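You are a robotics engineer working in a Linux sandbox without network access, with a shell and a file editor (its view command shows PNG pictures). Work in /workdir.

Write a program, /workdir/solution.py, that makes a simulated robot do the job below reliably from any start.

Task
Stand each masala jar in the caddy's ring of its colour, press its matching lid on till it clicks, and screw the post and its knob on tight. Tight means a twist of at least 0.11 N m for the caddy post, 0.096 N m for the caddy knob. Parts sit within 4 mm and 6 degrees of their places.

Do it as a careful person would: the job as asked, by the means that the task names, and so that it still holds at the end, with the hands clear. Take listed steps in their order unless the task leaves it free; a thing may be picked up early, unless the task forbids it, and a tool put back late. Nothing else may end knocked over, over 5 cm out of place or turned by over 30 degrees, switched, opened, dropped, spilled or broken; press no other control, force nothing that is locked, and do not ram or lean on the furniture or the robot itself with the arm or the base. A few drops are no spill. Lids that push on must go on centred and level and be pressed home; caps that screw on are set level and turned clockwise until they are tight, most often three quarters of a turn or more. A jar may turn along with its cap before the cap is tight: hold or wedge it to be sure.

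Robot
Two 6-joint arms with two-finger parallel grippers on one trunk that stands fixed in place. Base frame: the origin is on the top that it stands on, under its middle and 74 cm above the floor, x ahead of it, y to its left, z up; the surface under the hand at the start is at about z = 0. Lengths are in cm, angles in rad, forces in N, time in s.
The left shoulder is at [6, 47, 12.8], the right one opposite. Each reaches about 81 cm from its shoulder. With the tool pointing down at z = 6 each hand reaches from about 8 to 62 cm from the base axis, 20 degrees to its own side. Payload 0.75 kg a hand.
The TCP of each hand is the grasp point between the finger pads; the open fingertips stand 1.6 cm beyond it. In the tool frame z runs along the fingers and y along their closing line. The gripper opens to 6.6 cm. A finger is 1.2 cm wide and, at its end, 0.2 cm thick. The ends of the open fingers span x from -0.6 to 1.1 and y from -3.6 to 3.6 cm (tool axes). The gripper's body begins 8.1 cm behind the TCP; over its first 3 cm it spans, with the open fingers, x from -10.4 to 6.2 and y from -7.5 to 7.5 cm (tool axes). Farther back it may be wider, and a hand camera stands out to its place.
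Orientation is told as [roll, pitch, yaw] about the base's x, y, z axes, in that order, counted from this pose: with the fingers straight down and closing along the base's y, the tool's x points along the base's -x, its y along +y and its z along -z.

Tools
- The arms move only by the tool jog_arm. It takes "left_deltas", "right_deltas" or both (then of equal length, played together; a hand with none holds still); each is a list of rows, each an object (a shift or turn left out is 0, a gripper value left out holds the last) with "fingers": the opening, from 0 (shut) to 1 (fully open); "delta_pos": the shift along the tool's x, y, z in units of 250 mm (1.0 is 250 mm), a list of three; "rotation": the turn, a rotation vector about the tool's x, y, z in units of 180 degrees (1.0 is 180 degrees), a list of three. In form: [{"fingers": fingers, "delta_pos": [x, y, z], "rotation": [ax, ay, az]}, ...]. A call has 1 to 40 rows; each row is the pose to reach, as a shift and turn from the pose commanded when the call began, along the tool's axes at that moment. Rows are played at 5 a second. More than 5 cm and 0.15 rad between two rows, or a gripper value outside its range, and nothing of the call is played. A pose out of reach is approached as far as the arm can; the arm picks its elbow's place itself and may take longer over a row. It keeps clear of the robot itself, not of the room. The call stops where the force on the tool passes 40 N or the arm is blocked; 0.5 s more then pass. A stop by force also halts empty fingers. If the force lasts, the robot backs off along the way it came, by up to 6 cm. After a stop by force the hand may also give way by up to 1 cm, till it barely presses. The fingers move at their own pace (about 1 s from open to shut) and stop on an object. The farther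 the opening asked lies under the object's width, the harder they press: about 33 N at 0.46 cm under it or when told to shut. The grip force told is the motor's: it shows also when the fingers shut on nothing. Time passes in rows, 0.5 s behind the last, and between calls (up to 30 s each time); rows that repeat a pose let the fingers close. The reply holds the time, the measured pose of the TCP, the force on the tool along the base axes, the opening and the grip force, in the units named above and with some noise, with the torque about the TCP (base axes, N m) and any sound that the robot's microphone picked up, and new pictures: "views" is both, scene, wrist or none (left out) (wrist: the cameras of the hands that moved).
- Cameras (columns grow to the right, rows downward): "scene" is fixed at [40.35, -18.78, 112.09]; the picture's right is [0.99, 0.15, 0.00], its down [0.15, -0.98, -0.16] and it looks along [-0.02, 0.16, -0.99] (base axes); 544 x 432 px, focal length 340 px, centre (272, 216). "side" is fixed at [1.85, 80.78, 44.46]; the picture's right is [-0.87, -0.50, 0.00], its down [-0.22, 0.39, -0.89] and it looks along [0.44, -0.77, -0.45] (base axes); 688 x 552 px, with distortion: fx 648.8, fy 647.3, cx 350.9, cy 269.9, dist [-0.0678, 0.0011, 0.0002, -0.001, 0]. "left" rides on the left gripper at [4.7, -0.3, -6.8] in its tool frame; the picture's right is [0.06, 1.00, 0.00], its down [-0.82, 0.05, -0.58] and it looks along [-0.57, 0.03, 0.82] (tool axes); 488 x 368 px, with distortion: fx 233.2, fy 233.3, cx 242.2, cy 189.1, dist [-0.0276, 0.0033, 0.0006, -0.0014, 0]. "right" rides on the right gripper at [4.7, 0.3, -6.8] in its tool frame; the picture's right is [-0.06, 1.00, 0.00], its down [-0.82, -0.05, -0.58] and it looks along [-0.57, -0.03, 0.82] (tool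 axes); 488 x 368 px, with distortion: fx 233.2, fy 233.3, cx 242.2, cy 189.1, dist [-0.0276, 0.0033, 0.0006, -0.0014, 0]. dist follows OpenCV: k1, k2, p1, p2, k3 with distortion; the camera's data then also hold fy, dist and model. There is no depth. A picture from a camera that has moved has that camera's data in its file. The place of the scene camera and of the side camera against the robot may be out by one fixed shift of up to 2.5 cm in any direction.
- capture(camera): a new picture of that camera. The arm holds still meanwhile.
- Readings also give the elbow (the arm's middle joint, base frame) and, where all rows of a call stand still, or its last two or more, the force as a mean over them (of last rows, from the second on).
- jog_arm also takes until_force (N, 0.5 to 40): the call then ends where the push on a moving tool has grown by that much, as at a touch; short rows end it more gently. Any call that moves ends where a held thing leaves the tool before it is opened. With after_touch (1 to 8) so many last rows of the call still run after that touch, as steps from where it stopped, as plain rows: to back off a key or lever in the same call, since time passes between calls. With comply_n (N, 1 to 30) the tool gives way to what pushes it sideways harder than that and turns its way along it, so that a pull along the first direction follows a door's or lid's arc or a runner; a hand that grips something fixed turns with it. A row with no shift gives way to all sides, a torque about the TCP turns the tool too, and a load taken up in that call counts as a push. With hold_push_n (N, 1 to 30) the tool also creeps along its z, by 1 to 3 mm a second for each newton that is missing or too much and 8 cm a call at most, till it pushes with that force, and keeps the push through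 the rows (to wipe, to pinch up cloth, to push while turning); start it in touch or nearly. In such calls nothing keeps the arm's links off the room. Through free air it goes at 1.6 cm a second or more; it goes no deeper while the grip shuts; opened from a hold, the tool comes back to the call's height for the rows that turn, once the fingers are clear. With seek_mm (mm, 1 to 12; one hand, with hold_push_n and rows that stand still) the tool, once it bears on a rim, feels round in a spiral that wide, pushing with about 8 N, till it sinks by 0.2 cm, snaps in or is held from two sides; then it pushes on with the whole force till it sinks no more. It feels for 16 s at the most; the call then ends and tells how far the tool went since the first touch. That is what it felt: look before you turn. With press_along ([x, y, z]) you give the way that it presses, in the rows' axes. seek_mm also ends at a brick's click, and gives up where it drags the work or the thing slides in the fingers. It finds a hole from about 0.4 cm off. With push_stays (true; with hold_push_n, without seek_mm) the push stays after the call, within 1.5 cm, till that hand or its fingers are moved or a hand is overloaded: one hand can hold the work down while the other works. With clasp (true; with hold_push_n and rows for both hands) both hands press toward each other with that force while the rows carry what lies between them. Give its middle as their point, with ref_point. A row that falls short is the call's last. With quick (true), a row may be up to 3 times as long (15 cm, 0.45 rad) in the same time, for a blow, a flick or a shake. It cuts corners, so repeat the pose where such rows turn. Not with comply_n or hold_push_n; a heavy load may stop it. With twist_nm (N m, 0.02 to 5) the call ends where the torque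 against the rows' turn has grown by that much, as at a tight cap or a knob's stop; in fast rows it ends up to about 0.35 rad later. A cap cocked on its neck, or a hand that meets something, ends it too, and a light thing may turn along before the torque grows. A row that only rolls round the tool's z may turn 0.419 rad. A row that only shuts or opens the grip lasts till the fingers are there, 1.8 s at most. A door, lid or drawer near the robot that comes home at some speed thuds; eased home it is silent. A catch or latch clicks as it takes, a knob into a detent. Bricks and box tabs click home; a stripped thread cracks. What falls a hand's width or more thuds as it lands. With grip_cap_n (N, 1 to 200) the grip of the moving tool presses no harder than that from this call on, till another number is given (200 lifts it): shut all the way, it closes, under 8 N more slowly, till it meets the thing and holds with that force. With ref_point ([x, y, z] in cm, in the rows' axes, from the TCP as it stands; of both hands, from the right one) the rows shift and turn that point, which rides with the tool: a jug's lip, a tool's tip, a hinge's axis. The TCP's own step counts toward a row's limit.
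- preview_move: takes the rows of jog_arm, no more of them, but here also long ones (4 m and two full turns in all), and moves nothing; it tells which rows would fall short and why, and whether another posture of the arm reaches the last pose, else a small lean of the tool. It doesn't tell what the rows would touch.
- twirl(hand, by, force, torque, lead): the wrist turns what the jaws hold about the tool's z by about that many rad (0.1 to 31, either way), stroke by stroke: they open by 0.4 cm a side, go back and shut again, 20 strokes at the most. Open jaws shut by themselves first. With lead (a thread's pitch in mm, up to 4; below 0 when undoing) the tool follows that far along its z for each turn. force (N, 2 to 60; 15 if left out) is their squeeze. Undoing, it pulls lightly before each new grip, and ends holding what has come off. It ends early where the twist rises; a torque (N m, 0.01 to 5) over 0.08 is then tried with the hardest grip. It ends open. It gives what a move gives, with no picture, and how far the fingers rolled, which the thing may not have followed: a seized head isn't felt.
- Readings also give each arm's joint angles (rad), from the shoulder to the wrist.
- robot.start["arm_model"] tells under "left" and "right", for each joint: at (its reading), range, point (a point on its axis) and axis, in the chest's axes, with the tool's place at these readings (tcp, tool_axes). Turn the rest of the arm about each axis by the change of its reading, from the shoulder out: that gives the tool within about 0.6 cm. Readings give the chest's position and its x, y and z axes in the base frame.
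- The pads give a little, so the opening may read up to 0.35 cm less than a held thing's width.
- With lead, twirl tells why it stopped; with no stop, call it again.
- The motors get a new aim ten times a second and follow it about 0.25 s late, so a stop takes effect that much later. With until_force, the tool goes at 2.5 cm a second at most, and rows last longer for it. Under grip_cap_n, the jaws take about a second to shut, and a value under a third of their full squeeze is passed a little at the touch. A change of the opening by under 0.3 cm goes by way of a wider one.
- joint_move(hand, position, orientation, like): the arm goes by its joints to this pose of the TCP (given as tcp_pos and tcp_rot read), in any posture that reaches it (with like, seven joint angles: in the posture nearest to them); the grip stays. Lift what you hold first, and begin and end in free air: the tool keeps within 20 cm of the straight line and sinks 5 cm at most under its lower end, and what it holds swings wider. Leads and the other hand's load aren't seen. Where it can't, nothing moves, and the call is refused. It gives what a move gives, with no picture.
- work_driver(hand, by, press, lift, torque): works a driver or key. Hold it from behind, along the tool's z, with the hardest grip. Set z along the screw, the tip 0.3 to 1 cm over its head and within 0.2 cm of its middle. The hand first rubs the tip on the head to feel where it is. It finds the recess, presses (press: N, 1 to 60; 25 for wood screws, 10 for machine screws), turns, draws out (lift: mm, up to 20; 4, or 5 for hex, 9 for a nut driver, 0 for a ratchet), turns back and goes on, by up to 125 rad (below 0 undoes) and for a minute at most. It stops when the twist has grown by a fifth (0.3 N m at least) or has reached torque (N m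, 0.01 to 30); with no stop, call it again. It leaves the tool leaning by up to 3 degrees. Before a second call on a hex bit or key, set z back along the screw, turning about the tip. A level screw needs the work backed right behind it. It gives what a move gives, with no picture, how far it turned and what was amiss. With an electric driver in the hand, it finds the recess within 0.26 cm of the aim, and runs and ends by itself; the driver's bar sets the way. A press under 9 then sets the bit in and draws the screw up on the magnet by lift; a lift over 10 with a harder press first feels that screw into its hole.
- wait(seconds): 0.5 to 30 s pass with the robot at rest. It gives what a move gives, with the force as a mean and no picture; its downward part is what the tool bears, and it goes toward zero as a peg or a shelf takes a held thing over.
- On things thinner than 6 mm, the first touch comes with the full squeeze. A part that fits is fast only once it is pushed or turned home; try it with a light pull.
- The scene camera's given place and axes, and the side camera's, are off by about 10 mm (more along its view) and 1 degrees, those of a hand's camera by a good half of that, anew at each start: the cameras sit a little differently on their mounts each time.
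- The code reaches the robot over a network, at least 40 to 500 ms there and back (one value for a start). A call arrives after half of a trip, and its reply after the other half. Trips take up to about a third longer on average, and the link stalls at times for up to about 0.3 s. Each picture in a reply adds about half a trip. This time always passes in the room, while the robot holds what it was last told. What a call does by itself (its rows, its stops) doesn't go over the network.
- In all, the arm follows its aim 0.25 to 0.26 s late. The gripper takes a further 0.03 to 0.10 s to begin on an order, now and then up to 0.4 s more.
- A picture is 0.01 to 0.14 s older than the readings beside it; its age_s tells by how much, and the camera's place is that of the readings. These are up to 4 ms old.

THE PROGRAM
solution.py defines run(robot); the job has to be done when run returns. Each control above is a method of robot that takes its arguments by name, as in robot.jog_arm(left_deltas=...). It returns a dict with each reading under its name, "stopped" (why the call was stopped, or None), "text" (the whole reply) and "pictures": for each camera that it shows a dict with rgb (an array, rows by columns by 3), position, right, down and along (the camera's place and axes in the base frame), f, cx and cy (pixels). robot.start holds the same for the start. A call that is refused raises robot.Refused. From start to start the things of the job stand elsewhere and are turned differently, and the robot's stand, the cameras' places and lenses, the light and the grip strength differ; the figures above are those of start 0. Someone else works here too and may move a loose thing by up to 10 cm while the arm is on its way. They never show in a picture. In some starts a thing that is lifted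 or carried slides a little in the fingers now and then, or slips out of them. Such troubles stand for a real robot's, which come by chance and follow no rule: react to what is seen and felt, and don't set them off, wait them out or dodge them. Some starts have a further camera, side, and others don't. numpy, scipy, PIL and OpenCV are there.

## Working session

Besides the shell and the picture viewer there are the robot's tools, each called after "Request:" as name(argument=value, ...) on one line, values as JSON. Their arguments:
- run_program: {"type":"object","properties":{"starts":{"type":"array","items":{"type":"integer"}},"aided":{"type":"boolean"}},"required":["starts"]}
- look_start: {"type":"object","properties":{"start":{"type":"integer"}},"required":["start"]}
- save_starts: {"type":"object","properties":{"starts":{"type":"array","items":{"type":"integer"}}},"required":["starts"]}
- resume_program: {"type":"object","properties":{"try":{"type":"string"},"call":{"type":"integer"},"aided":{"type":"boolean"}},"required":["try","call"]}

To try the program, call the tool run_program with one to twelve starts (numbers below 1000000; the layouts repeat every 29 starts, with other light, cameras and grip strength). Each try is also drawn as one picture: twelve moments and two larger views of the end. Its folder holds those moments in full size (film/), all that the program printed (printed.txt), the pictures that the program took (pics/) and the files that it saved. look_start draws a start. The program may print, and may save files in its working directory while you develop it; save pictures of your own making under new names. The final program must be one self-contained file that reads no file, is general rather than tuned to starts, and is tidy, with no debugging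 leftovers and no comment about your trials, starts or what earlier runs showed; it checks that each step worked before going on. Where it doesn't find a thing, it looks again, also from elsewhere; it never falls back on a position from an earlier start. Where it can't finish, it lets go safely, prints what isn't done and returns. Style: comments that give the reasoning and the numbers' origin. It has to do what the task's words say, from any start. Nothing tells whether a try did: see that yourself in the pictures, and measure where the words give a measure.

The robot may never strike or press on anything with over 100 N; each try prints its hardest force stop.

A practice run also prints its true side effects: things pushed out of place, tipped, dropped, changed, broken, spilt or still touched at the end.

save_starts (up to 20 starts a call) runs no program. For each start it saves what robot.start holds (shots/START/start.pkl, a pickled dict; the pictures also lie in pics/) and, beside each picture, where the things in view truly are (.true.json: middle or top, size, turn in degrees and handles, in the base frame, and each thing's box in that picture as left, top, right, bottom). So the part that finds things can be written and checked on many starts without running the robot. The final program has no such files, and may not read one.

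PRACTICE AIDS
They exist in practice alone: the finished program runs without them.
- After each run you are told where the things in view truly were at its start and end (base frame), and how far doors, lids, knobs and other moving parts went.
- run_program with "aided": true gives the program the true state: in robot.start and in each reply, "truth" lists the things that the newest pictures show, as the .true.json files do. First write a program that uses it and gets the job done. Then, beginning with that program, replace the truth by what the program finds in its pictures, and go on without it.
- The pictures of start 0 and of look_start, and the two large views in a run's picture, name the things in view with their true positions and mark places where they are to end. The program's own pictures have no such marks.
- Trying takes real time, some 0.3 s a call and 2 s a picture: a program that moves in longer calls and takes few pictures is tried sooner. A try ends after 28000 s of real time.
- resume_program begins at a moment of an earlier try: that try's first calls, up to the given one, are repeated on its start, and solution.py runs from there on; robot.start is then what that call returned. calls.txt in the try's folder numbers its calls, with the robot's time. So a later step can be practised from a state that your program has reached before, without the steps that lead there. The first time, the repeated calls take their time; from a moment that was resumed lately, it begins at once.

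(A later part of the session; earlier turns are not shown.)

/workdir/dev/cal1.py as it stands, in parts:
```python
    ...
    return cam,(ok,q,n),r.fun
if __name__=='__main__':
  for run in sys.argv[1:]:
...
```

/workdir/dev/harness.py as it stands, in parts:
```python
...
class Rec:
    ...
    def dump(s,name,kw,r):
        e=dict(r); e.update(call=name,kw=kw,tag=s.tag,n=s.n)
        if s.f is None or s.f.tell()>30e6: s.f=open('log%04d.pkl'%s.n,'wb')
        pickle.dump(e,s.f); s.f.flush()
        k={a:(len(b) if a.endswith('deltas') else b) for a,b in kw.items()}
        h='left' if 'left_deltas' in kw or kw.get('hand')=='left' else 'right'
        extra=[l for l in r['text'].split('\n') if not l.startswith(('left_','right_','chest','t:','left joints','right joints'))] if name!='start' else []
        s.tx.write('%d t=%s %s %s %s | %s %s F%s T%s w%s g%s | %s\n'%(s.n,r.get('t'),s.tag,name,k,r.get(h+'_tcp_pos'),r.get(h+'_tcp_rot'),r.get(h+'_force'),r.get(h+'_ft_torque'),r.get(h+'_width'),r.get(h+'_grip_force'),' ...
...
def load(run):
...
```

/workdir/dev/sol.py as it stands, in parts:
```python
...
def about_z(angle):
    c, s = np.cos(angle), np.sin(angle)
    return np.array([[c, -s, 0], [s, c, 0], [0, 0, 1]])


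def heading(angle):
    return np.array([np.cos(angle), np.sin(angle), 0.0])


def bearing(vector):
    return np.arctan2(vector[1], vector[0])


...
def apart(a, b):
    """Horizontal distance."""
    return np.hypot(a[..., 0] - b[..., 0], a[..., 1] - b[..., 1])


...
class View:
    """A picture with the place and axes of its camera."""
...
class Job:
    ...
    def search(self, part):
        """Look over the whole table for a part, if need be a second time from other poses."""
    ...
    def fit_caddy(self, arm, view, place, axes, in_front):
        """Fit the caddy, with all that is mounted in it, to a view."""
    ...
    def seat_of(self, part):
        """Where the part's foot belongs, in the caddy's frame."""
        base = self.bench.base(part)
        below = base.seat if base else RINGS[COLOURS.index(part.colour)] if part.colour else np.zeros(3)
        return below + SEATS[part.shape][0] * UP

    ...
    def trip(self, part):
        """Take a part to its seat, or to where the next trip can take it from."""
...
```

```bash
cd /workdir; grep -n "TROUBLE in trip" -B22 runs/038_start112/detail.txt | cut -c1-150 | grep -v "fit pick\|fit spot"; grep -c crack runs/038*/replies.txt
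```

```text
279-[196 t=369.4] bring_over right 
280-  [197] load: d [0.022 0.013 0.002] turn [-0.332 -1.626  0.   ] foot [0.471 0.013 3.056] at [50.125 -9.511 11.352]
281-  [197] fit fit_caddy: d [0.32  0.265 0.328] turn [-0.    -0.     0.269] sup 0.65 n 212 sd [0.055 0.094 0.125]
282-  [197] fit bring_over: d [ 0.007 -0.051  0.062] turn [ 0. -0. -0.] sup 0.80 n 59 sd [0.061 0.153 0.166]
283-  [199] steer r 0.02 t 0.03 z -0.35 ang 0.011 F [9.7, 10.1, 2.4]
284-  [199] load: d [ 0.013 -0.01  -0.004] turn [ 0.001  0.106 -0.   ] foot [0.483 0.003 3.052] at [44.76  -3.747  8.689]
285-  [200] steer r -0.02 t 0.03 z -0.02 ang 0.013 F [9.3, 10.5, 1.6]
286-  true lid-jar [0.3 0.2 5.3] thought [-0.007  0.017  1.252] tilt 2
287-[200 t=377.6] press_lid right  
288-  [201] steer r -0.08 t -0.00 z 0.08 ang 0.011 F [9.2, 8.9, 1.4]
289-  [202] steer r 0.04 t 0.02 z 0.42 ang 0.003 F [8.9, 8.5, 4.7]
290-  [203] steer r 0.04 t 0.01 z 0.48 ang 0.005 F [7.1, 7.2, 6.0]
291-  [204] steer r 0.13 t 0.01 z 0.45 ang 0.016 F [5.6, 7.4, 8.8]
292-  [205] steer r 0.13 t -0.01 z 0.52 ang 0.018 F [5.1, 5.9, 10.1]
293-  [206] steer r 0.04 t 0.00 z 0.51 ang 0.009 F [-1.6, -1.8, 6.8]
294-  [207] steer r 0.09 t -0.02 z 0.47 ang 0.010 F [-1.5, -1.2, 10.2]
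295-  [208] steer r 0.28 t -0.04 z 0.28 ang 0.021 F [4.1, 4.1, 16.2]
296-  [209] steer r 0.21 t -0.03 z 0.50 ang 0.024 F [5.8, 6.4, 17.5]
297-  [210] steer r 0.15 t -0.03 z 0.46 ang 0.017 F [-2.5, -2.0, 15.3]
298-  [211] steer r 0.09 t 0.03 z 0.45 ang 0.013 F [-1.6, -1.7, 19.4]
299-  [212] steer r 0.11 t 0.05 z 0.48 ang 0.015 F [3.3, 5.4, 28.2]
300-  TROUBLE in press_lid the yellow lid did not click
301:  TROUBLE in trip the yellow lid did not click
--
319-[226 t=407.4] bring_over right 
320-  [227] load: d [-0.001  0.004  0.047] turn [-0.289 -1.687  0.   ] foot [0.599 0.004 3.123] at [39.453  2.301 12.263]
321-  [227] fit fit_caddy: d [-0.159 -0.019 -0.217] turn [-0.     0.    -0.191] sup 0.68 n 265 sd [0.035 0.037 0.073]
322-  [227] fit bring_over: d [-0.124  0.028  0.07 ] turn [-0. -0. -0.] sup 0.85 n 63 sd [0.145 0.062 0.167]
323-  [229] steer r -0.04 t -0.03 z -0.33 ang 0.010 F [9.0, 9.4, 1.4]
324-  [229] load: d [0.006 0.004 0.002] turn [ 0.001  0.012 -0.   ] foot [0.606 0.009 3.125] at [44.443 -3.772  8.484]
325-  [230] steer r -0.03 t -0.02 z -0.02 ang 0.011 F [9.0, 10.4, 0.7]
326-  true lid-jar [0.2 0.3 5.1] thought [-0.011 -0.047  1.264] tilt 2
327-[230 t=415.2] press_lid right  
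328-  [231] steer r 0.00 t 0.05 z 0.24 ang 0.004 F [7.5, 8.6, 2.3]
329-  [232] steer r 0.07 t 0.06 z 0.49 ang 0.009 F [5.2, 6.5, 4.2]
330-  [233] steer r 0.15 t 0.03 z 0.48 ang 0.018 F [4.8, 5.2, 6.5]
331-  [234] steer r 0.14 t 0.03 z 0.48 ang 0.020 F [-1.0, -0.3, 3.5]
332-  [235] steer r 0.00 t 0.03 z 0.51 ang 0.012 F [-4.0, -4.0, 4.4]
333-  [236] steer r 0.12 t 0.07 z 0.48 ang 0.016 F [1.3, 1.6, 8.9]
334-  [237] steer r 0.18 t -0.01 z 0.30 ang 0.016 F [-1.9, -2.4, 8.9]
335-  [238] steer r 0.20 t -0.02 z 0.45 ang 0.013 F [0.7, 1.5, 12.4]
336-  [239] steer r 0.15 t 0.02 z 0.44 ang 0.020 F [2.4, 4.5, 18.9]
337-  [240] steer r 0.12 t 0.05 z 0.45 ang 0.020 F [-2.6, -1.8, 17.7]
338-  [241] steer r 0.09 t -0.00 z 0.49 ang 0.010 F [-5.7, -6.3, 19.0]
339-  [242] steer r 0.13 t 0.00 z 0.39 ang 0.011 F [2.4, 3.6, 29.3]
340-  TROUBLE in press_lid the yellow lid did not click
341:  TROUBLE in trip the yellow lid did not click
--
418-  [294] steer r 0.14 t 0.01 z 0.01 ang 0.005 F [1.1, 0.4, 2.4]
419-  [295] steer r 0.07 t 0.02 z -0.10 ang 0.003 F [0.0, 1.0, 1.7]
420-  width 1.35 grip 33.3
421-[296 t=507.1] bring_over right 
422-  [297] load: d [-0.013  0.008 -0.003] turn [-0.065  0.917 -0.   ] foot [-0.635  0.008  2.85 ] at [31.661 -2.515 12.084]
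423-  [297] fit fit_caddy: d [0.094 0.093 0.067] turn [-0.     0.     0.582] sup 0.71 n 261 sd [0.063 0.045 0.088]
424-  [297] fit bring_over: d [-0.031  0.014  0.063] turn [-0.  0. -0.] sup 0.88 n 64 sd [0.119 0.08  0.199]
425-  [299] steer r 0.07 t 0.04 z -0.10 ang 0.004 F [5.7, 10.7, 0.7]
426-  [299] load: d [0.002 0.001 0.006] turn [0.    0.063 0.   ] foot [-0.633  0.009  2.856] at [37.929 -6.255  8.686]
427-  [300] steer r -0.03 t 0.01 z 0.01 ang 0.003 F [4.7, 8.4, 0.6]
428-  true lid-jar [0.1 0.2 5.2] thought [0.008 0.076 1.495] tilt 1
429-[300 t=515.6] press_lid right  
430-  [301] steer r 0.09 t 0.04 z 0.53 ang 0.008 F [5.5, 8.4, 1.8]
431-  [302] steer r 0.03 t -0.02 z 0.30 ang 0.011 F [4.2, 8.5, 5.0]
432-  [303] steer r 0.04 t -0.02 z 0.47 ang 0.019 F [2.9, 7.3, 8.3]
433-  [304] steer r 0.03 t -0.05 z 0.50 ang 0.014 F [-4.3, -7.1, 2.1]
434-  [305] steer r 0.11 t 0.01 z 0.43 ang 0.019 F [2.5, 4.7, 15.1]
435-  [306] steer r 0.13 t 0.01 z 0.48 ang 0.021 F [-3.9, -4.2, 11.8]
436-  [307] steer r 0.12 t 0.02 z 0.48 ang 0.017 F [-3.4, -5.1, 15.7]
437-  [308] steer r 0.13 t 0.01 z 0.47 ang 0.011 F [-2.4, -5.2, 19.5]
438-  [309] steer r 0.22 t 0.00 z 0.45 ang 0.017 F [0.9, 4.3, 27.9]
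439-  TROUBLE in press_lid the purple lid did not click
440:  TROUBLE in trip the purple lid did not click
runs/038_start111/replies.txt:0
runs/038_start112/replies.txt:0
runs/038_start113/replies.txt:0
runs/038_start121/replies.txt:0
```

```bash
cd /workdir; grep -n -m1 "TROUBLE in trip" -B26 -A14 runs/038_start113/detail.txt | cut -c1-170; grep -n "left the tool" -B3 -A3 runs/038_start113/replies.txt | cut -c1-330; grep -n "left the tool" -B3 -A3 runs/030_start101/replies.txt | cut -c1-330
```

```text
432-  true lid-jar [-0.1  0.   5.3] thought [ 0.081 -0.034  1.73 ] tilt 0
433-[299 t=637.0] press_lid right  
434-  [300] steer r 0.01 t 0.03 z 0.36 ang 0.006 F [1.9, 1.9, 5.8]
435-  [301] steer r 0.20 t -0.01 z 0.34 ang 0.015 F [2.0, 2.3, 10.5]
436-  [302] steer r 0.16 t 0.03 z 0.46 ang 0.014 F [2.1, 3.5, 14.1]
437-  [303] steer r 0.15 t -0.06 z 0.09 ang 0.020 F [2.4, 5.1, 14.9] heard: snap
438-[305 t=644.8] check_seat right green lid 
439-  [305] fit fit_caddy: d [0.044 0.077 0.002] turn [-0.    -0.     0.071] sup 0.72 n 374 sd [0.036 0.034 0.077]
440-  [305] fit check_seat: d [-0.073 -0.168  0.149] turn [-1.132  1.148 -0.   ] sup 0.94 n 92 sd [0.058 0.059 0.18 ]
441-  seat off [-0.019 -0.155  0.   ] tilt 0.0 true [30.5, -6.6, 8.6] tilt 0
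442-[305 t=644.8] recover
443-[305 t=644.8] trip purple lid
444-[305 t=644.8] plan purple lid
445-  plan right lean 0.00 yaws -0.41 0.75 from [ 23.583 -58.676   0.2  ] wait None
446-[305 t=644.8] pick right purple lid 
447-  [306] fit spot: d [-0.09  -0.055  0.036] turn [0. 0. 0.] sup 0.89 n 88 sd [0.066 0.058 0.217]
448-  [308] steer r -0.05 t 0.09 z 0.01 ang 0.006 F [-0.8, -1.0, 3.4]
449-  [308] fit pick: d [-0.042 -0.015 -0.009] turn [0. 0. 0.] sup 0.93 n 80 sd [0.044 0.041 0.116]
450-  [309] steer r 0.01 t 0.09 z 0.10 ang 0.004 F [-0.4, -0.6, 2.0]
451-  [310] steer r 0.06 t 0.05 z -0.07 ang 0.004 F [0.1, 0.4, 2.6]
452-  width 1.35 grip 32.7
453-[311 t=658.8] bring_over right 
454-  [312] load: d [-0.036  0.007  0.537] turn [-0.304 -0.77  -0.   ] foot [0.269 0.007 3.59 ] at [ 45.361 -21.46   11.502]
455-  [312] fit fit_caddy: d [0.195 0.178 0.234] turn [ 0.     0.    -0.194] sup 0.63 n 164 sd [0.07  0.088 0.135]
456-  [312] fit bring_over: d [-0.003 -0.021  0.014] turn [ 0. -0. -0.] sup 0.89 n 67 sd [0.067 0.139 0.165]
457-  TROUBLE in bring_over the right arm stopped: stopped in row 1 (right hand): the held thing left the tool; the commanded pose is now the measured one
458:  TROUBLE in trip the right arm stopped: stopped in row 1 (right hand): the held thing left the tool; the commanded pose is now the measured one
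459-[314 t=667.4] recover
460-[317 t=671.4] trip purple lid
461-[317 t=671.4] search purple lid
462-  TROUBLE in search the purple lid is not to be seen on the table
463-  TROUBLE in trip the purple lid is not to be seen on the table
464-[352 t=801.1] recover
465-[352 t=801.1] trip purple lid
466-[352 t=801.1] search purple lid
467-  TROUBLE in search the purple lid is not to be seen on the table
468-  TROUBLE in trip the purple lid is not to be seen on the table
469-[388 t=939.3] recover
470-[388 t=939.3] trip purple lid
471-[388 t=939.3] search purple lid
472-  TROUBLE in search the purple lid is not to be seen on the table
312-311 t=658.8 pick jog_arm {'right_deltas': 1} | [24.47, -59.32, 3.17] [-0.035, -0.016, -0.414] F[0.9, 0.0, 4.9] T[-0.11, 0.03, -0.05] w1.35 g32.7 | 
313-312 t=663.7 bring_over jog_arm {'right_deltas': 18, 'views': 'wrist'} | [45.8, -20.72, 14.85] [-0.043, -0.012, 0.715] F[-5.9, -3.9, -1.2] T[0.13, -0.09, 0.04] w1.35 g32.5 | 
314-313 t=666.3 bring_over jog_arm {'right_deltas': 6} | [40.05, -14.49, 13.04] [-0.047, -0.007, 0.715] F[1.4, 2.8, 0.7] T[-0.11, 0.08, -0.04] w0.02 g0.0 | 
315:314 t=667.4 bring_over jog_arm {'right_deltas': 3, 'views': 'wrist'} | [40.04, -14.52, 12.93] [-0.047, -0.007, 0.715] F[-0.9, -0.6, -0.2] T[0.09, -0.06, -0.01] w0.01 g25.7 | stopped in row 1 (right hand): the held thing left the tool; the commanded pose is now the measured one
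316-315 t=668.7 recover jog_arm {'right_deltas': 1} | [40.04, -14.51, 12.95] [-0.047, -0.007, 0.715] F[-0.2, -1.2, -0.9] T[0.05, -0.02, 0.04] w0.01 g25.6 | 
317-316 t=670.0 recover jog_arm {'right_deltas': 1} | [40.03, -14.57, 12.96] [-0.049, -0.003, 0.717] F[-2.4, -2.3, -1.6] T[0.14, -0.09, 0.0] w1.27 g0.1 | 
318-317 t=671.4 recover jog_arm {'right_deltas': 2} | [39.97, -14.54, 18.78] [-0.051, 0.014, 0.709] F[0.7, 0.6, -1.8] T[0.08, -0.08, -0.02] w1.27 g0.0 | 
386-385 t=744.6 find_caddy jog_arm {'right_deltas': 20, 'views': 'wrist'} | [30.27, -1.84, 24.73] [0.03, 0.042, 0.114] F[3.3, 6.1, 2.7] T[-0.11, 0.03, 0.01] w5.36 g32.7 | 
387-386 t=745.9 recover jog_arm {'right_deltas': 1} | [30.26, -1.84, 24.74] [0.03, 0.042, 0.114] F[3.2, 5.4, 2.5] T[-0.11, 0.05, 0.0] w5.36 g33.1 | 
388-387 t=746.7 recover jog_arm {'right_deltas': 1} | [30.26, -1.84, 24.75] [0.03, 0.042, 0.114] F[3.4, 5.6, 2.4] T[-0.11, 0.0, 0.01] w5.36 g32.5 | 
389:388 t=751.8 put_down jog_arm {'right_deltas': 18, 'views': 'wrist'} | [10.06, -7.05, 9.37] [0.044, -0.023, 1.419] F[-0.4, -1.1, -1.0] T[0.02, 0.02, 0.0] w0.0 g25.7 | stopped in row 18 (right hand): the held thing left the tool; the commanded pose is now the measured one
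390-389 t=752.6 recover jog_arm {'right_deltas': 1} | [10.06, -7.05, 9.37] [0.044, -0.023, 1.419] F[0.6, -1.2, 0.2] T[0.04, 0.04, -0.02] w0.0 g25.5 | 
391-390 t=753.6 recover jog_arm {'right_deltas': 1} | [10.01, -7.06, 9.38] [0.045, -0.021, 1.419] F[0.5, -1.5, -0.3] T[0.11, -0.07, 0.01] w1.83 g0.0 | 
392-391 t=754.6 recover jog_arm {'right_deltas': 2} | [9.97, -7.15, 15.63] [0.047, -0.003, 1.429] F[-0.6, 1.6, -2.5] T[0.09, 0.0, 0.01] w1.83 g0.0 | 
```

```bash
cd /workdir; cat > dev/replay.py <<'EOF'
"""Replay logged replies through the current code, trip by trip."""
from harness import *
import glob,re,sol
from sol import *
import watch
class Stop(Exception): pass
class Fake:
    class Refused(Exception): pass
    def __init__(s,L,n): s.L={e['n']:e for e in L}; s.n=n; s.start=s.L[n]; s.truth=None
    def jog_arm(s,**kw):
        s.n+=1; e=s.L[s.n]
        if ('views' in kw)!=('views' in e['kw']): raise Stop('diverged')
        s.truth=e.get('truth') or s.truth; return e
def trips(run,pat):
    L=load(run)
    for l in open('/workdir/runs/%s/detail.txt'%run):
        m=re.match(r'\[(\d+) t=.*\] trip (.*)',l)
        if m and re.search(pat,m[2]):
            n=int(m[1]); job=pickle.load(open('/workdir/runs/%s/state_%d.pkl'%(run,n),'rb')); f=Fake(L,n); job.robot=f
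            for a in job.arms: a.robot=f
            yield n,job,f,next(p for p in job.bench.parts if p.name==m[2].strip())
EOF
cat > dev/t30.py <<'EOF'
"""collect the vantage and final views of every lid/jar placement"""
from replay import *
out=[]
for run in sys.argv[2:]:
    for n,job,f,part in trips(run,'lid|jar'):
        if part.place is None: continue
        seen=[]; ml=Job.measure_load; bo=Job.bring_over
        def mload(self,arm,view,first=False):
            r=ml(self,arm,view,first); seen.append((f.n,view,r,f.truth,arm.foot.copy(),arm.load_axes.copy())); return r
        def bring(self,arm,axes):
            g,_=bo(self,arm,axes)
            for a in job.arms: a.reply={k:v for k,v in a.reply.items() if k!='pictures'}
            out.append(dict(run=run,n=n,job=pickle.dumps(job),side=arm.side,name=part.name,goal=g,seen=[(s[0],)+s[2:] for s in (seen[0],seen[-1])],views=[(s[1].__dict__|{'lab':None}) for s in (seen[0],seen[-1])])); raise Stop('ok')
        Job.measure_load=mload; Job.bring_over=bring
        Fake.__reduce__=lambda s:(str,('r',))
        try: job.trip(part)
        except (Stop,Trouble) as e:
            if str(e)!='ok': print(run,n,e)
        Job.measure_load=ml; Job.bring_over=bo
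pickle.dump(out,open(sys.argv[1],'wb')); print(len(out))
EOF
cd dev; (python3 t30.py ../tmp/place_a.pkl 036_start103 036_start108 036_start109 036_start110 & python3 t30.py ../tmp/place_b.pkl 038_start111 038_start112 038_start113 038_start121; wait); ls -la ../tmp/place_*; df -h /workdir | tail -1
```

```text
65
038_start113 305 the right arm stopped: stopped in row 1 (right hand): the held thing left the tool; the commanded pose is now the measured one
69
-rw-r--r-- 1 agent agent 234933633 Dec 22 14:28 ../tmp/place_a.pkl
-rw-r--r-- 1 agent agent 249391352 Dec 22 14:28 ../tmp/place_b.pkl
/dev/vda        252G  4.5G   77G   6% /
```

```bash
cd /workdir; cat > dev/t31.py <<'EOF'
from replay import *
def mkview(d):
    v=View.__new__(View); v.__dict__.update(d); v.lab=cv2.cvtColor(v.rgb.astype(np.float32)/255,cv2.COLOR_RGB2Lab)*np.float32([1,1.5,1.5]); return v
def cases(kind):
    for name in ('a','b'):
        for c in pickle.load(open('../tmp/place_%s.pkl'%name,'rb')):
            if kind not in c['name']: continue
            job=pickle.loads(c['job']); arm=[a for a in job.arms if a.side==c['side']][0]
            n,load,T,foot,la=c['seen'][1]; cad=[t for t in T if 'caddy' in t['name']]
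            if not cad: continue
            cc=np.array(cad[0]['centre']); off=(cc-arm.caddy[0])*[1,1,0]
            own=[t for t in T if t['name'].endswith(kind) and t['centre'][2]>(9 if kind=='lid' else 5.5)]
            if not own: continue
            own=np.array(min(own,key=lambda t:apart(np.array(t['centre']),c['goal']+off))['centre'])-load[2][:,2]*load[0].height/2
            if kind=='lid':
                jar=[t for t in T if t['name'].endswith('jar')]
                base=np.array(min(jar,key=lambda t:apart(np.array(t['centre']),c['goal']+off))['centre'])
            else:
                base=cc+about_z(np.radians(cad[0]['yaw']+90))@RINGS[COLOURS.index(arm.load.colour)]
                base=cc+(c['goal']-arm.caddy[0])
            if apart(own,base)>1.5: continue
            yield c,job,arm,mkview(c['views'][0]),mkview(c['views'][1]),load,own-base
if __name__=='__main__':
  E=[]
  for c,job,arm,v0,v1,load,true in cases(sys.argv[1]):
    u=heading(bearing(c['goal']-arm.shoulder)); R=np.array([u,np.cross(UP,u)])
    old=R@(load[1]-c['goal']-true)
    fit=job.fit_caddy(arm,v1,*arm.caddy,[load])
    g=fit.place+fit.axes@arm.caddy[1].T@(c['goal']-arm.caddy[0])
    new=R@(load[1]-g-true); E.append(np.r_[old,new])
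    print(c['run'][-3:],c['n'],c['name'][:6].ljust(6),arm.side[0],'lean %5.2f d %.0f'%(arm.lean,apart(c['goal'],arm.shoulder)),'old',old,'new',new,'dz %.2f sup %.2f n %d'%(g[2]-c['goal'][2],fit.support,fit.count),10*fit.spread[:3])
  E=np.array(E); print(E.mean(0),E.std(0),np.abs(E).max(0))
EOF
cd dev; python3 t31.py lid
```

```text
103 179 blue l l lean  0.12 d 58 old [-0.037  0.017] new [-0.031  0.048] dz -0.02 sup 0.60 n 143 [0.041 0.043 0.108]
103 197 yellow r lean -0.30 d 57 old [-0.019  0.003] new [-0.007 -0.004] dz 0.03 sup 0.56 n 150 [0.038 0.038 0.075]
103 232 purple r lean  0.00 d 51 old [ 0.05  -0.192] new [ 0.105 -0.261] dz 0.05 sup 0.66 n 238 [0.038 0.034 0.074]
103 251 orange l lean  0.00 d 54 old [ 0.034 -0.143] new [ 0.067 -0.118] dz -0.16 sup 0.65 n 178 [0.054 0.033 0.093]
103 271 green  r lean  0.06 d 55 old [ 0.053 -0.017] new [ 0.043 -0.036] dz -0.10 sup 0.68 n 225 [0.045 0.031 0.075]
103 301 white  l lean  0.00 d 45 old [ 0.014 -0.019] new [ 0.031 -0.024] dz -0.23 sup 0.68 n 212 [0.038 0.04  0.078]
103 316 pink l l lean  0.00 d 43 old [-0.043  0.08 ] new [0.006 0.09 ] dz -0.09 sup 0.67 n 260 [0.04  0.035 0.088]
108 187 blue l l lean  0.45 d 64 old [ 0.056 -0.05 ] new [ 0.212 -0.054] dz 0.12 sup 0.53 n 77 [0.054 0.098 0.16 ]
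108 218 yellow r lean  0.12 d 57 old [0.026 0.097] new [0.088 0.066] dz -0.30 sup 0.64 n 203 [0.033 0.05  0.091]
108 237 green  r lean -0.15 d 52 old [-0.032 -0.017] new [-0.014 -0.02 ] dz -0.02 sup 0.76 n 256 [0.036 0.052 0.091]
108 264 white  l lean  0.00 d 52 old [-0.04   0.018] new [0.034 0.028] dz -0.07 sup 0.70 n 174 [0.045 0.043 0.071]
108 284 purple r lean  0.00 d 50 old [ 0.055 -0.053] new [ 0.152 -0.019] dz 0.17 sup 0.64 n 225 [0.04  0.039 0.085]
108 299 pink l l lean  0.00 d 50 old [-0.115  0.013] new [-0.021  0.082] dz -0.03 sup 0.76 n 278 [0.042 0.036 0.078]
108 315 orange l lean  0.25 d 61 old [ 0.077 -0.153] new [-0.056 -0.102] dz -0.04 sup 0.68 n 157 [0.061 0.034 0.096]
109 211 blue l r lean  0.18 d 59 old [-0.235  0.121] new [-0.054  0.091] dz -0.11 sup 0.70 n 188 [0.04  0.049 0.108]
109 230 white  r lean  0.25 d 60 old [-0.095  0.045] new [-0.102 -0.017] dz -0.11 sup 0.57 n 130 [0.062 0.037 0.094]
109 251 pink l l lean  0.00 d 53 old [-0.041 -0.031] new [-0.027 -0.067] dz 0.09 sup 0.67 n 225 [0.04  0.037 0.083]
109 266 yellow r lean  0.00 d 53 old [-0.205  0.168] new [0.005 0.131] dz -0.13 sup 0.68 n 229 [0.035 0.049 0.09 ]
109 285 green  r lean  0.00 d 47 old [ 0.04  -0.066] new [ 0.024 -0.049] dz -0.05 sup 0.75 n 243 [0.042 0.04  0.081]
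109 301 purple r lean  0.00 d 46 old [-0.014 -0.065] new [ 0.076 -0.022] dz 0.09 sup 0.80 n 275 [0.036 0.041 0.076]
109 328 orange r lean  0.00 d 44 old [-0.102  0.012] new [-0.087  0.027] dz -0.12 sup 0.72 n 268 [0.041 0.039 0.099]
110 197 blue l l lean  0.25 d 60 old [ 0.078 -0.097] new [-0.044 -0.068] dz -0.11 sup 0.66 n 153 [0.038 0.057 0.097]
110 216 yellow r lean  0.25 d 60 old [-0.044 -0.032] new [ 0.001 -0.073] dz -0.11 sup 0.64 n 199 [0.031 0.053 0.091]
110 251 purple r lean -0.15 d 53 old [ 0.131 -0.157] new [ 0.184 -0.106] dz 0.07 sup 0.59 n 164 [0.042 0.053 0.117]
110 266 orange l lean  0.12 d 57 old [ 0.063 -0.112] new [-0.026 -0.082] dz 0.07 sup 0.65 n 214 [0.05  0.032 0.087]
110 287 green  r lean  0.06 d 56 old [-0.042  0.07 ] new [-0.041 -0.011] dz 0.04 sup 0.69 n 189 [0.05  0.043 0.089]
110 307 white  l lean  0.00 d 47 old [-0.035 -0.004] new [0.003 0.009] dz -0.02 sup 0.79 n 305 [0.034 0.033 0.071]
110 323 pink l l lean  0.00 d 46 old [-0.069 -0.075] new [-0.036 -0.043] dz -0.10 sup 0.71 n 278 [0.039 0.034 0.092]
111 313 blue l r lean  0.12 d 57 old [-0.232  0.035] new [0.04  0.041] dz -0.24 sup 0.56 n 123 [0.038 0.056 0.116]
111 334 white  r lean  0.18 d 59 old [-0.054  0.169] new [-0.015  0.116] dz 0.01 sup 0.48 n 111 [0.053 0.042 0.08 ]
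111 353 pink l l lean  0.00 d 54 old [-0.002 -0.143] new [-0.053 -0.132] dz -0.10 sup 0.63 n 206 [0.045 0.043 0.107]
111 372 yellow r lean  0.00 d 51 old [-0.058  0.087] new [-0.051  0.072] dz -0.20 sup 0.68 n 200 [0.032 0.048 0.088]
111 394 green  r lean  0.06 d 46 old [ 0.188 -0.052] new [ 0.207 -0.073] dz -0.06 sup 0.65 n 205 [0.049 0.039 0.09 ]
111 411 purple r lean  0.00 d 44 old [0.157 0.048] new [0.192 0.085] dz -0.04 sup 0.60 n 178 [0.042 0.048 0.09 ]
111 439 orange r lean  0.00 d 42 old [ 0.047 -0.077] new [ 0.002 -0.06 ] dz -0.13 sup 0.65 n 256 [0.038 0.041 0.092]
112 170 blue l l lean  0.25 d 61 old [-0.042  0.102] new [0.073 0.084] dz 0.06 sup 0.50 n 96 [0.04  0.073 0.114]
112 189 yellow r lean  0.12 d 58 old [-0.322  0.103] new [0.048 0.038] dz -0.28 sup 0.65 n 195 [0.032 0.05  0.082]
112 220 yellow r lean  0.18 d 58 old [-0.384 -0.071] new [-0.042 -0.037] dz -0.11 sup 0.68 n 203 [0.031 0.051 0.085]
112 250 yellow r lean  0.18 d 58 old [-0.109 -0.014] new [-0.009 -0.034] dz -0.06 sup 0.65 n 198 [0.031 0.05  0.082]
112 289 purple r lean -0.45 d 52 old [-0.216  0.071] new [ 0.044 -0.136] dz 0.05 sup 0.65 n 110 [0.062 0.057 0.111]
112 317 purple r lean  0.00 d 52 old [-0.182 -0.042] new [ 0.113 -0.158] dz -0.18 sup 0.69 n 214 [0.037 0.035 0.076]
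112 334 orange l lean  0.12 d 57 old [-0.07  -0.044] new [-0.015 -0.01 ] dz -0.05 sup 0.66 n 181 [0.056 0.031 0.09 ]
112 349 green  r lean  0.00 d 55 old [-0.095  0.132] new [0.044 0.026] dz -0.15 sup 0.68 n 221 [0.05  0.034 0.081]
112 369 white  l lean  0.00 d 48 old [-0.059 -0.102] new [-0.076 -0.051] dz -0.13 sup 0.68 n 198 [0.04  0.045 0.078]
112 386 pink l l lean  0.00 d 46 old [-0.13   0.027] new [-0.073  0.034] dz -0.06 sup 0.75 n 287 [0.038 0.033 0.074]
113 214 blue l r lean  0.18 d 59 old [-0.097  0.011] new [0.054 0.022] dz 0.03 sup 0.64 n 111 [0.041 0.072 0.109]
113 236 white  l lean  0.06 d 56 old [0.007 0.003] new [0.03  0.011] dz -0.05 sup 0.70 n 171 [0.048 0.043 0.083]
113 252 pink l l lean  0.00 d 54 old [-0.038 -0.029] new [-0.042 -0.063] dz -0.05 sup 0.75 n 242 [0.04  0.035 0.089]
113 269 yellow r lean  0.00 d 52 old [ 0.118 -0.066] new [0.073 0.004] dz 0.17 sup 0.66 n 171 [0.034 0.048 0.092]
113 288 green  r lean  0.00 d 47 old [ 0.11  -0.032] new [ 0.031 -0.003] dz -0.02 sup 0.73 n 183 [0.043 0.043 0.085]
113 652 orange r lean  0.00 d 44 old [ 0.09  -0.049] new [-0.007 -0.005] dz 0.01 sup 0.75 n 276 [0.035 0.036 0.075]
121 196 blue l l lean  0.45 d 64 old [-0.062  0.106] new [-0.055  0.072] dz 0.01 sup 0.66 n 122 [0.043 0.078 0.102]
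121 228 yellow r lean  0.06 d 56 old [0.024 0.116] new [0.001 0.037] dz -0.17 sup 0.66 n 159 [0.035 0.054 0.096]
121 244 white  l lean  0.00 d 52 old [-0.01   0.091] new [0.01  0.036] dz -0.05 sup 0.79 n 299 [0.033 0.032 0.074]
121 260 green  r lean  0.00 d 52 old [-0.103 -0.037] new [-0.107 -0.03 ] dz -0.11 sup 0.69 n 150 [0.051 0.047 0.085]
121 277 pink l l lean  0.00 d 50 old [0.014 0.001] new [-0.019 -0.026] dz -0.06 sup 0.76 n 262 [0.04  0.036 0.1  ]
121 292 purple r lean  0.00 d 50 old [0.098 0.107] new [0.067 0.137] dz -0.03 sup 0.79 n 179 [0.042 0.045 0.075]
[-0.033 -0.003  0.017 -0.011] [0.111 0.084 0.073 0.075] [0.384 0.192 0.212 0.261]
```

```bash
cd /workdir/dev; cat > t32.py <<'EOF'
from t31 import *
E=[]
for c,job,arm,v0,v1,load,true in cases('lid'):
    u=heading(bearing(c['goal']-arm.shoulder)); R=np.array([u,np.cross(UP,u)])
    fit=job.fit_caddy(arm,v1,*arm.caddy,[load])
    s1=arm.caddy[1].T@(c['goal']-arm.caddy[0]); s0=job.seat_of(arm.load); s2=RINGS[COLOURS.index(arm.load.colour)]+s0*UP
    E.append(np.concatenate([R@(load[1]-(fit.place+fit.axes@s)-true) for s in (s1,s0,(s0+s1)/2,s2,(s0+s1+s2)/3)]))
E=np.array(E); print(E.mean(0),E.std(0),np.abs(E).max(0),sep='\n')
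EOF
python3 t32.py; python3 t31.py jar | tail -70 | cut -c1-110 | awk 'NR%3==0 || /^\[/'
```

```text
[ 0.017 -0.011 -0.007 -0.005  0.005 -0.008 -0.013 -0.017 -0.001 -0.011]
[0.073 0.075 0.089 0.08  0.079 0.07  0.112 0.072 0.084 0.062]
[0.212 0.261 0.218 0.257 0.213 0.234 0.252 0.147 0.217 0.205]
103 86 red ja l lean  0.00 d 52 old [ 0.003 -0.083] new [ 0.065 -0.063] dz -0.02 sup 0.69 n 147 [0.04  0.043 0
103 132 green  l lean  0.00 d 47 old [0.006 0.002] new [ 0.002 -0.035] dz -0.10 sup 0.64 n 233 [0.042 0.038 0.
108 30 blue j r lean  0.35 d 63 old [0.118 0.029] new [0.1   0.011] dz -0.04 sup 0.68 n 140 [0.04  0.072 0.087
108 94 green  l lean  0.00 d 54 old [-0.183 -0.073] new [-0.074 -0.021] dz -0.04 sup 0.82 n 234 [0.041 0.036 0
108 157 pink j r lean  0.18 d 59 old [-0.152  0.097] new [-0.095  0.056] dz -0.03 sup 0.64 n 162 [0.048 0.033 
109 48 blue j r lean  0.25 d 59 old [-0.014  0.027] new [-0.052  0.011] dz -0.02 sup 0.67 n 203 [0.038 0.052 0
109 107 yellow r lean  0.00 d 53 old [-0.229  0.12 ] new [-0.04  0.07] dz -0.07 sup 0.72 n 192 [0.032 0.041 0.
109 170 orange r lean  0.00 d 43 old [-0.011  0.088] new [-0.016  0.051] dz 0.05 sup 0.69 n 220 [0.035 0.044 0
110 75 red ja l lean  0.00 d 53 old [0.016 0.042] new [-0.053  0.02 ] dz 0.06 sup 0.73 n 182 [0.036 0.043 0.07
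110 125 green  l lean  0.00 d 50 old [0.037 0.037] new [0.013 0.07 ] dz -0.05 sup 0.77 n 266 [0.036 0.034 0.05
110 182 pink j l lean  0.00 d 46 old [0.012 0.043] new [-0.016  0.11 ] dz -0.07 sup 0.69 n 232 [0.033 0.039 0.
111 90 red ja r lean  0.25 d 60 old [-0.019 -0.193] new [-0.029 -0.198] dz -0.03 sup 0.80 n 142 [0.06  0.063 0
111 135 pink j r lean  0.00 d 53 old [ 0.107 -0.12 ] new [ 0.181 -0.081] dz 0.01 sup 0.65 n 144 [0.048 0.047 0
111 218 green  r lean  0.00 d 46 old [0.099 0.066] new [0.072 0.056] dz -0.05 sup 0.66 n 235 [0.039 0.037 0.06
112 30 blue j r lean  0.45 d 64 old [0.117 0.045] new [0.084 0.045] dz 0.07 sup 0.73 n 130 [0.039 0.075 0.071]
112 95 purple l lean  0.35 d 62 old [ 0.006 -0.061] new [-0.071 -0.125] dz 0.04 sup 0.65 n 144 [0.052 0.035 0.
112 141 white  l lean  0.00 d 48 old [0.079 0.121] new [0.058 0.128] dz -0.01 sup 0.69 n 216 [0.037 0.037 0.05
113 45 blue j r lean  0.25 d 59 old [-0.061 -0.102] new [-0.171 -0.113] dz 0.03 sup 0.62 n 146 [0.039 0.046 0.
113 105 yellow r lean  0.00 d 52 old [-0.28  -0.093] new [-0.261 -0.012] dz 0.02 sup 0.71 n 132 [0.045 0.051 0
113 170 orange r lean  0.00 d 44 old [0.027 0.312] new [-0.068  0.251] dz 0.01 sup 0.54 n 135 [0.044 0.051 0.0
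121 88 yellow r lean  0.12 d 56 old [ 0.004 -0.002] new [ 0.046 -0.019] dz -0.01 sup 0.66 n 125 [0.044 0.054 0
121 134 pink j r lean  0.18 d 59 old [-0.14 -0.02] new [-0.077 -0.041] dz 0.05 sup 0.71 n 160 [0.048 0.028 0.0
[-0.041  0.003 -0.026 -0.001] [0.109 0.095 0.088 0.093] [0.43  0.312 0.261 0.284]
```

```bash
cd /workdir/dev; cat > t33.py <<'EOF'
from replay import *
import importlib.util
for run in sys.argv[1:]:
    if run.startswith('036'): sol.KNOB.pinch=1.3
    else: sol.KNOB.pinch=1.7
    for n,job,f,part in trips(run,'post|knob'):
        seen=[]; ml=Job.measure_load; ft=Job.find_thread
        def mload(self,arm,view,first=False):
            r=ml(self,arm,view,first); seen.append((view,r)); return r
        def find(self,arm,goal,axes):
            view,load=seen[-1]; fit=self.fit_caddy(arm,view,*arm.caddy,[load]); g=fit.place+fit.axes@arm.caddy[1].T@(goal-arm.caddy[0]); n0=f.n
            ft(self,arm,goal,axes); p=seen[-1][1][1]
            u=heading(bearing(goal-arm.shoulder)); R=np.array([u,np.cross(UP,u),UP])
            print(run,part.name,'old',R@(p-goal),'new',R@(p-g),'sup %.2f'%fit.support,f.n-n0); raise Stop('ok')
        Job.measure_load=mload; Job.find_thread=find
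        try: job.trip(part)
        except (Stop,Trouble) as e:
            if str(e)!='ok': print(run,n,e)
        Job.measure_load=ml; Job.find_thread=ft
EOF
(python3 t33.py 036_start103 036_start108 036_start109 036_start110 > /tmp/a.txt & python3 t33.py 038_start111 038_start112 038_start113 038_start121 > /tmp/b.txt; wait); cat /tmp/a.txt /tmp/b.txt | sort -k2,2; grep -n "screw" ../runs/038_start113/replies.txt | sed -n 22,44p | cut -c1-170
```

```text
036_start103 knob old [-0.099 -0.089  0.472] new [-0.011 -0.066  0.518] sup 0.60 7
036_start108 knob old [-0.151  0.016  0.539] new [-0.125  0.043  0.59 ] sup 0.58 5
036_start109 knob old [-0.203  0.009  0.784] new [-0.051 -0.022  0.878] sup 0.75 9
036_start110 knob old [-0.012  0.004  0.5  ] new [-0.028  0.009  0.523] sup 0.69 6
038_start111 knob old [-0.055 -0.014  0.479] new [-0.02   0.045  0.495] sup 0.64 7
038_start112 knob old [-0.038 -0.019  0.517] new [-0.017  0.017  0.579] sup 0.60 4
038_start113 knob old [-0.036  0.023  0.519] new [0.    0.025 0.559] sup 0.65 5
038_start121 knob old [-0.101  0.011  0.572] new [-0.041  0.025  0.601] sup 0.65 5
036_start103 post old [ 0.034 -0.047  0.238] new [ 0.074 -0.027  0.354] sup 0.52 7
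036_start108 post old [-0.231  0.157  0.326] new [-0.096  0.096  0.318] sup 0.50 14
036_start109 post old [-0.146  0.109  0.214] new [-0.009  0.045  0.328] sup 0.68 14
036_start110 post old [ 0.175 -0.082  0.329] new [ 0.129 -0.105  0.321] sup 0.57 9
038_start111 post old [-0.005  0.07  -0.033] new [0.352 0.115 0.215] sup 0.57 10
038_start112 post old [ 0.062 -0.051  0.333] new [ 0.077 -0.052  0.362] sup 0.55 6
038_start113 post old [ 0.088 -0.079  0.348] new [ 0.068 -0.002  0.346] sup 0.54 6
038_start121 post old [0.016 0.031 0.383] new [0.004 0.009 0.431] sup 0.51 5
724:723 t=2104.8 screw jog_arm {'right_deltas': 34, 'twist_nm': 0.09} | [39.57, -5.93, 10.27] [0.051, -0.014, -1.653] F[1.2, 1.3, 2.3] T[-0.1, 0.17, -0.01] w1.64 g32.9 | 
725:724 t=2106.2 screw jog_arm {'right_deltas': 1} | [39.55, -5.9, 10.26] [0.049, -0.012, -1.658] F[0.2, 0.7, 0.1] T[-0.16, 0.08, -0.03] w3.65 g0.0 | 
726:725 t=2114.0 screw jog_arm {'right_deltas': 34} | [39.56, -5.86, 10.0] [0.018, 0.049, -3.042] F[2.5, 3.8, 0.9] T[-0.13, 0.11, -0.05] w3.65 g0.2 | 
727:726 t=2115.5 screw jog_arm {'right_deltas': 3, 'views': 'wrist'} | [39.52, -5.91, 9.81] [0.021, 0.045, -3.04] F[3.8, 4.2, 0.9] T[-0.12, 0.13, -0.01] w3.65 g0.0 | 
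728:727 t=2117.2 screw jog_arm {'right_deltas': 1} | [39.52, -5.92, 9.8] [0.021, 0.045, -3.04] F[2.3, 3.5, 1.1] T[-0.12, 0.1, -0.02] w3.65 g0.1 | 
729:728 t=2118.3 screw jog_arm {'right_deltas': 1} | [39.52, -5.92, 9.81] [0.021, 0.045, -3.037] F[1.8, 3.2, 0.9] T[-0.05, 0.08, -0.03] w3.65 g0.1 | 
730:729 t=2119.6 screw jog_arm {'right_deltas': 1} | [39.56, -5.97, 9.8] [0.021, 0.045, -3.037] F[2.5, 2.2, 0.0] T[-0.05, 0.05, 0.03] w3.65 g0.0 | 
731:730 t=2121.1 screw jog_arm {'right_deltas': 1} | [39.58, -5.98, 9.81] [0.021, 0.047, -3.035] F[-1.9, -2.3, 0.9] T[0.08, 0.0, -0.01] w1.66 g32.7 | 
732:731 t=2124.8 screw jog_arm {'right_deltas': 34, 'twist_nm': 0.09} | [39.61, -5.96, 9.8] [-0.042, 0.026, 1.761] F[3.0, 3.5, 3.7] T[-0.23, -0.03, -0.16] w1.62 g32.9 | s
733:732 t=2125.9 screw jog_arm {'right_deltas': 1} | [39.61, -5.96, 9.8] [-0.042, 0.026, 1.763] F[-3.0, -2.1, -0.4] T[0.03, -0.24, -0.12] w1.62 g33.0 | 
734:733 t=2127.3 screw jog_arm {'right_deltas': 1} | [39.58, -5.93, 9.81] [-0.04, 0.024, 1.772] F[-1.6, -1.7, -1.2] T[-0.01, -0.06, -0.03] w3.67 g0.0 | 
735:734 t=2130.5 screw jog_arm {'right_deltas': 11} | [39.59, -5.96, 9.89] [0.023, 0.042, -3.014] F[1.3, 0.7, -0.5] T[-0.02, 0.06, 0.04] w3.67 g0.1 | 
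736:735 t=2132.1 screw jog_arm {'right_deltas': 3, 'views': 'wrist'} | [39.6, -5.96, 9.9] [0.023, 0.042, -3.012] F[1.9, 1.1, 0.2] T[-0.09, 0.09, -0.04] w3.67 g0.1 | 
737:736 t=2134.1 screw jog_arm {'right_deltas': 1} | [39.62, -5.99, 9.92] [0.024, 0.042, -3.014] F[-2.2, -3.2, 0.0] T[0.15, -0.08, -0.01] w1.68 g32.8 | 
738:737 t=2135.2 screw jog_arm {'right_deltas': 1} | [39.63, -5.99, 9.91] [0.024, 0.042, -3.014] F[1.1, 2.2, 6.8] T[-0.26, 0.25, 0.0] w1.68 g32.7 | 
739:738 t=2137.1 screw jog_arm {'right_deltas': 4} | [39.62, -5.99, 9.91] [0.019, 0.045, -3.028] F[1.8, 1.4, 6.7] T[-0.33, 0.1, 0.12] w1.68 g32.5 | 
740:739 t=2138.8 screw jog_arm {'right_deltas': 4} | [39.62, -5.99, 9.91] [0.017, 0.047, -3.065] F[-3.0, -2.6, 2.5] T[-0.01, -0.08, 0.17] w1.68 g33.2 | 
741:740 t=2140.5 screw jog_arm {'right_deltas': 4} | [39.62, -5.99, 9.91] [0.016, 0.047, -3.101] F[-4.1, -3.9, 0.9] T[0.04, -0.07, 0.22] w1.68 g33.1 | 
742:741 t=2142.2 screw jog_arm {'right_deltas': 4} | [39.62, -5.99, 9.91] [0.014, 0.048, 3.14] F[-2.5, -2.6, 1.8] T[-0.03, -0.08, 0.24] w1.68 g33.0 | 
743:742 t=2143.9 screw jog_arm {'right_deltas': 4} | [39.62, -5.99, 9.91] [0.012, 0.047, 3.1] F[-3.0, -2.8, 1.8] T[0.0, -0.1, 0.23] w1.68 g33.0 | 
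744:743 t=2145.7 screw jog_arm {'right_deltas': 4} | [39.63, -6.0, 9.91] [0.01, 0.049, 3.061] F[-0.9, -0.2, 4.2] T[-0.16, 0.08, 0.2] w1.68 g33.3 | 
745:744 t=2147.4 screw jog_arm {'right_deltas': 4} | [39.63, -6.0, 9.91] [0.009, 0.049, 3.023] F[-2.6, -3.4, 1.8] T[0.06, -0.09, 0.2] w1.68 g33.1 | 
746:745 t=2149.2 screw jog_arm {'right_deltas': 4} | [39.63, -6.0, 9.91] [0.007, 0.049, 2.988] F[-3.2, -4.1, 0.6] T[-0.02, -0.06, 0.24] w1.68 g32.9 | 
```

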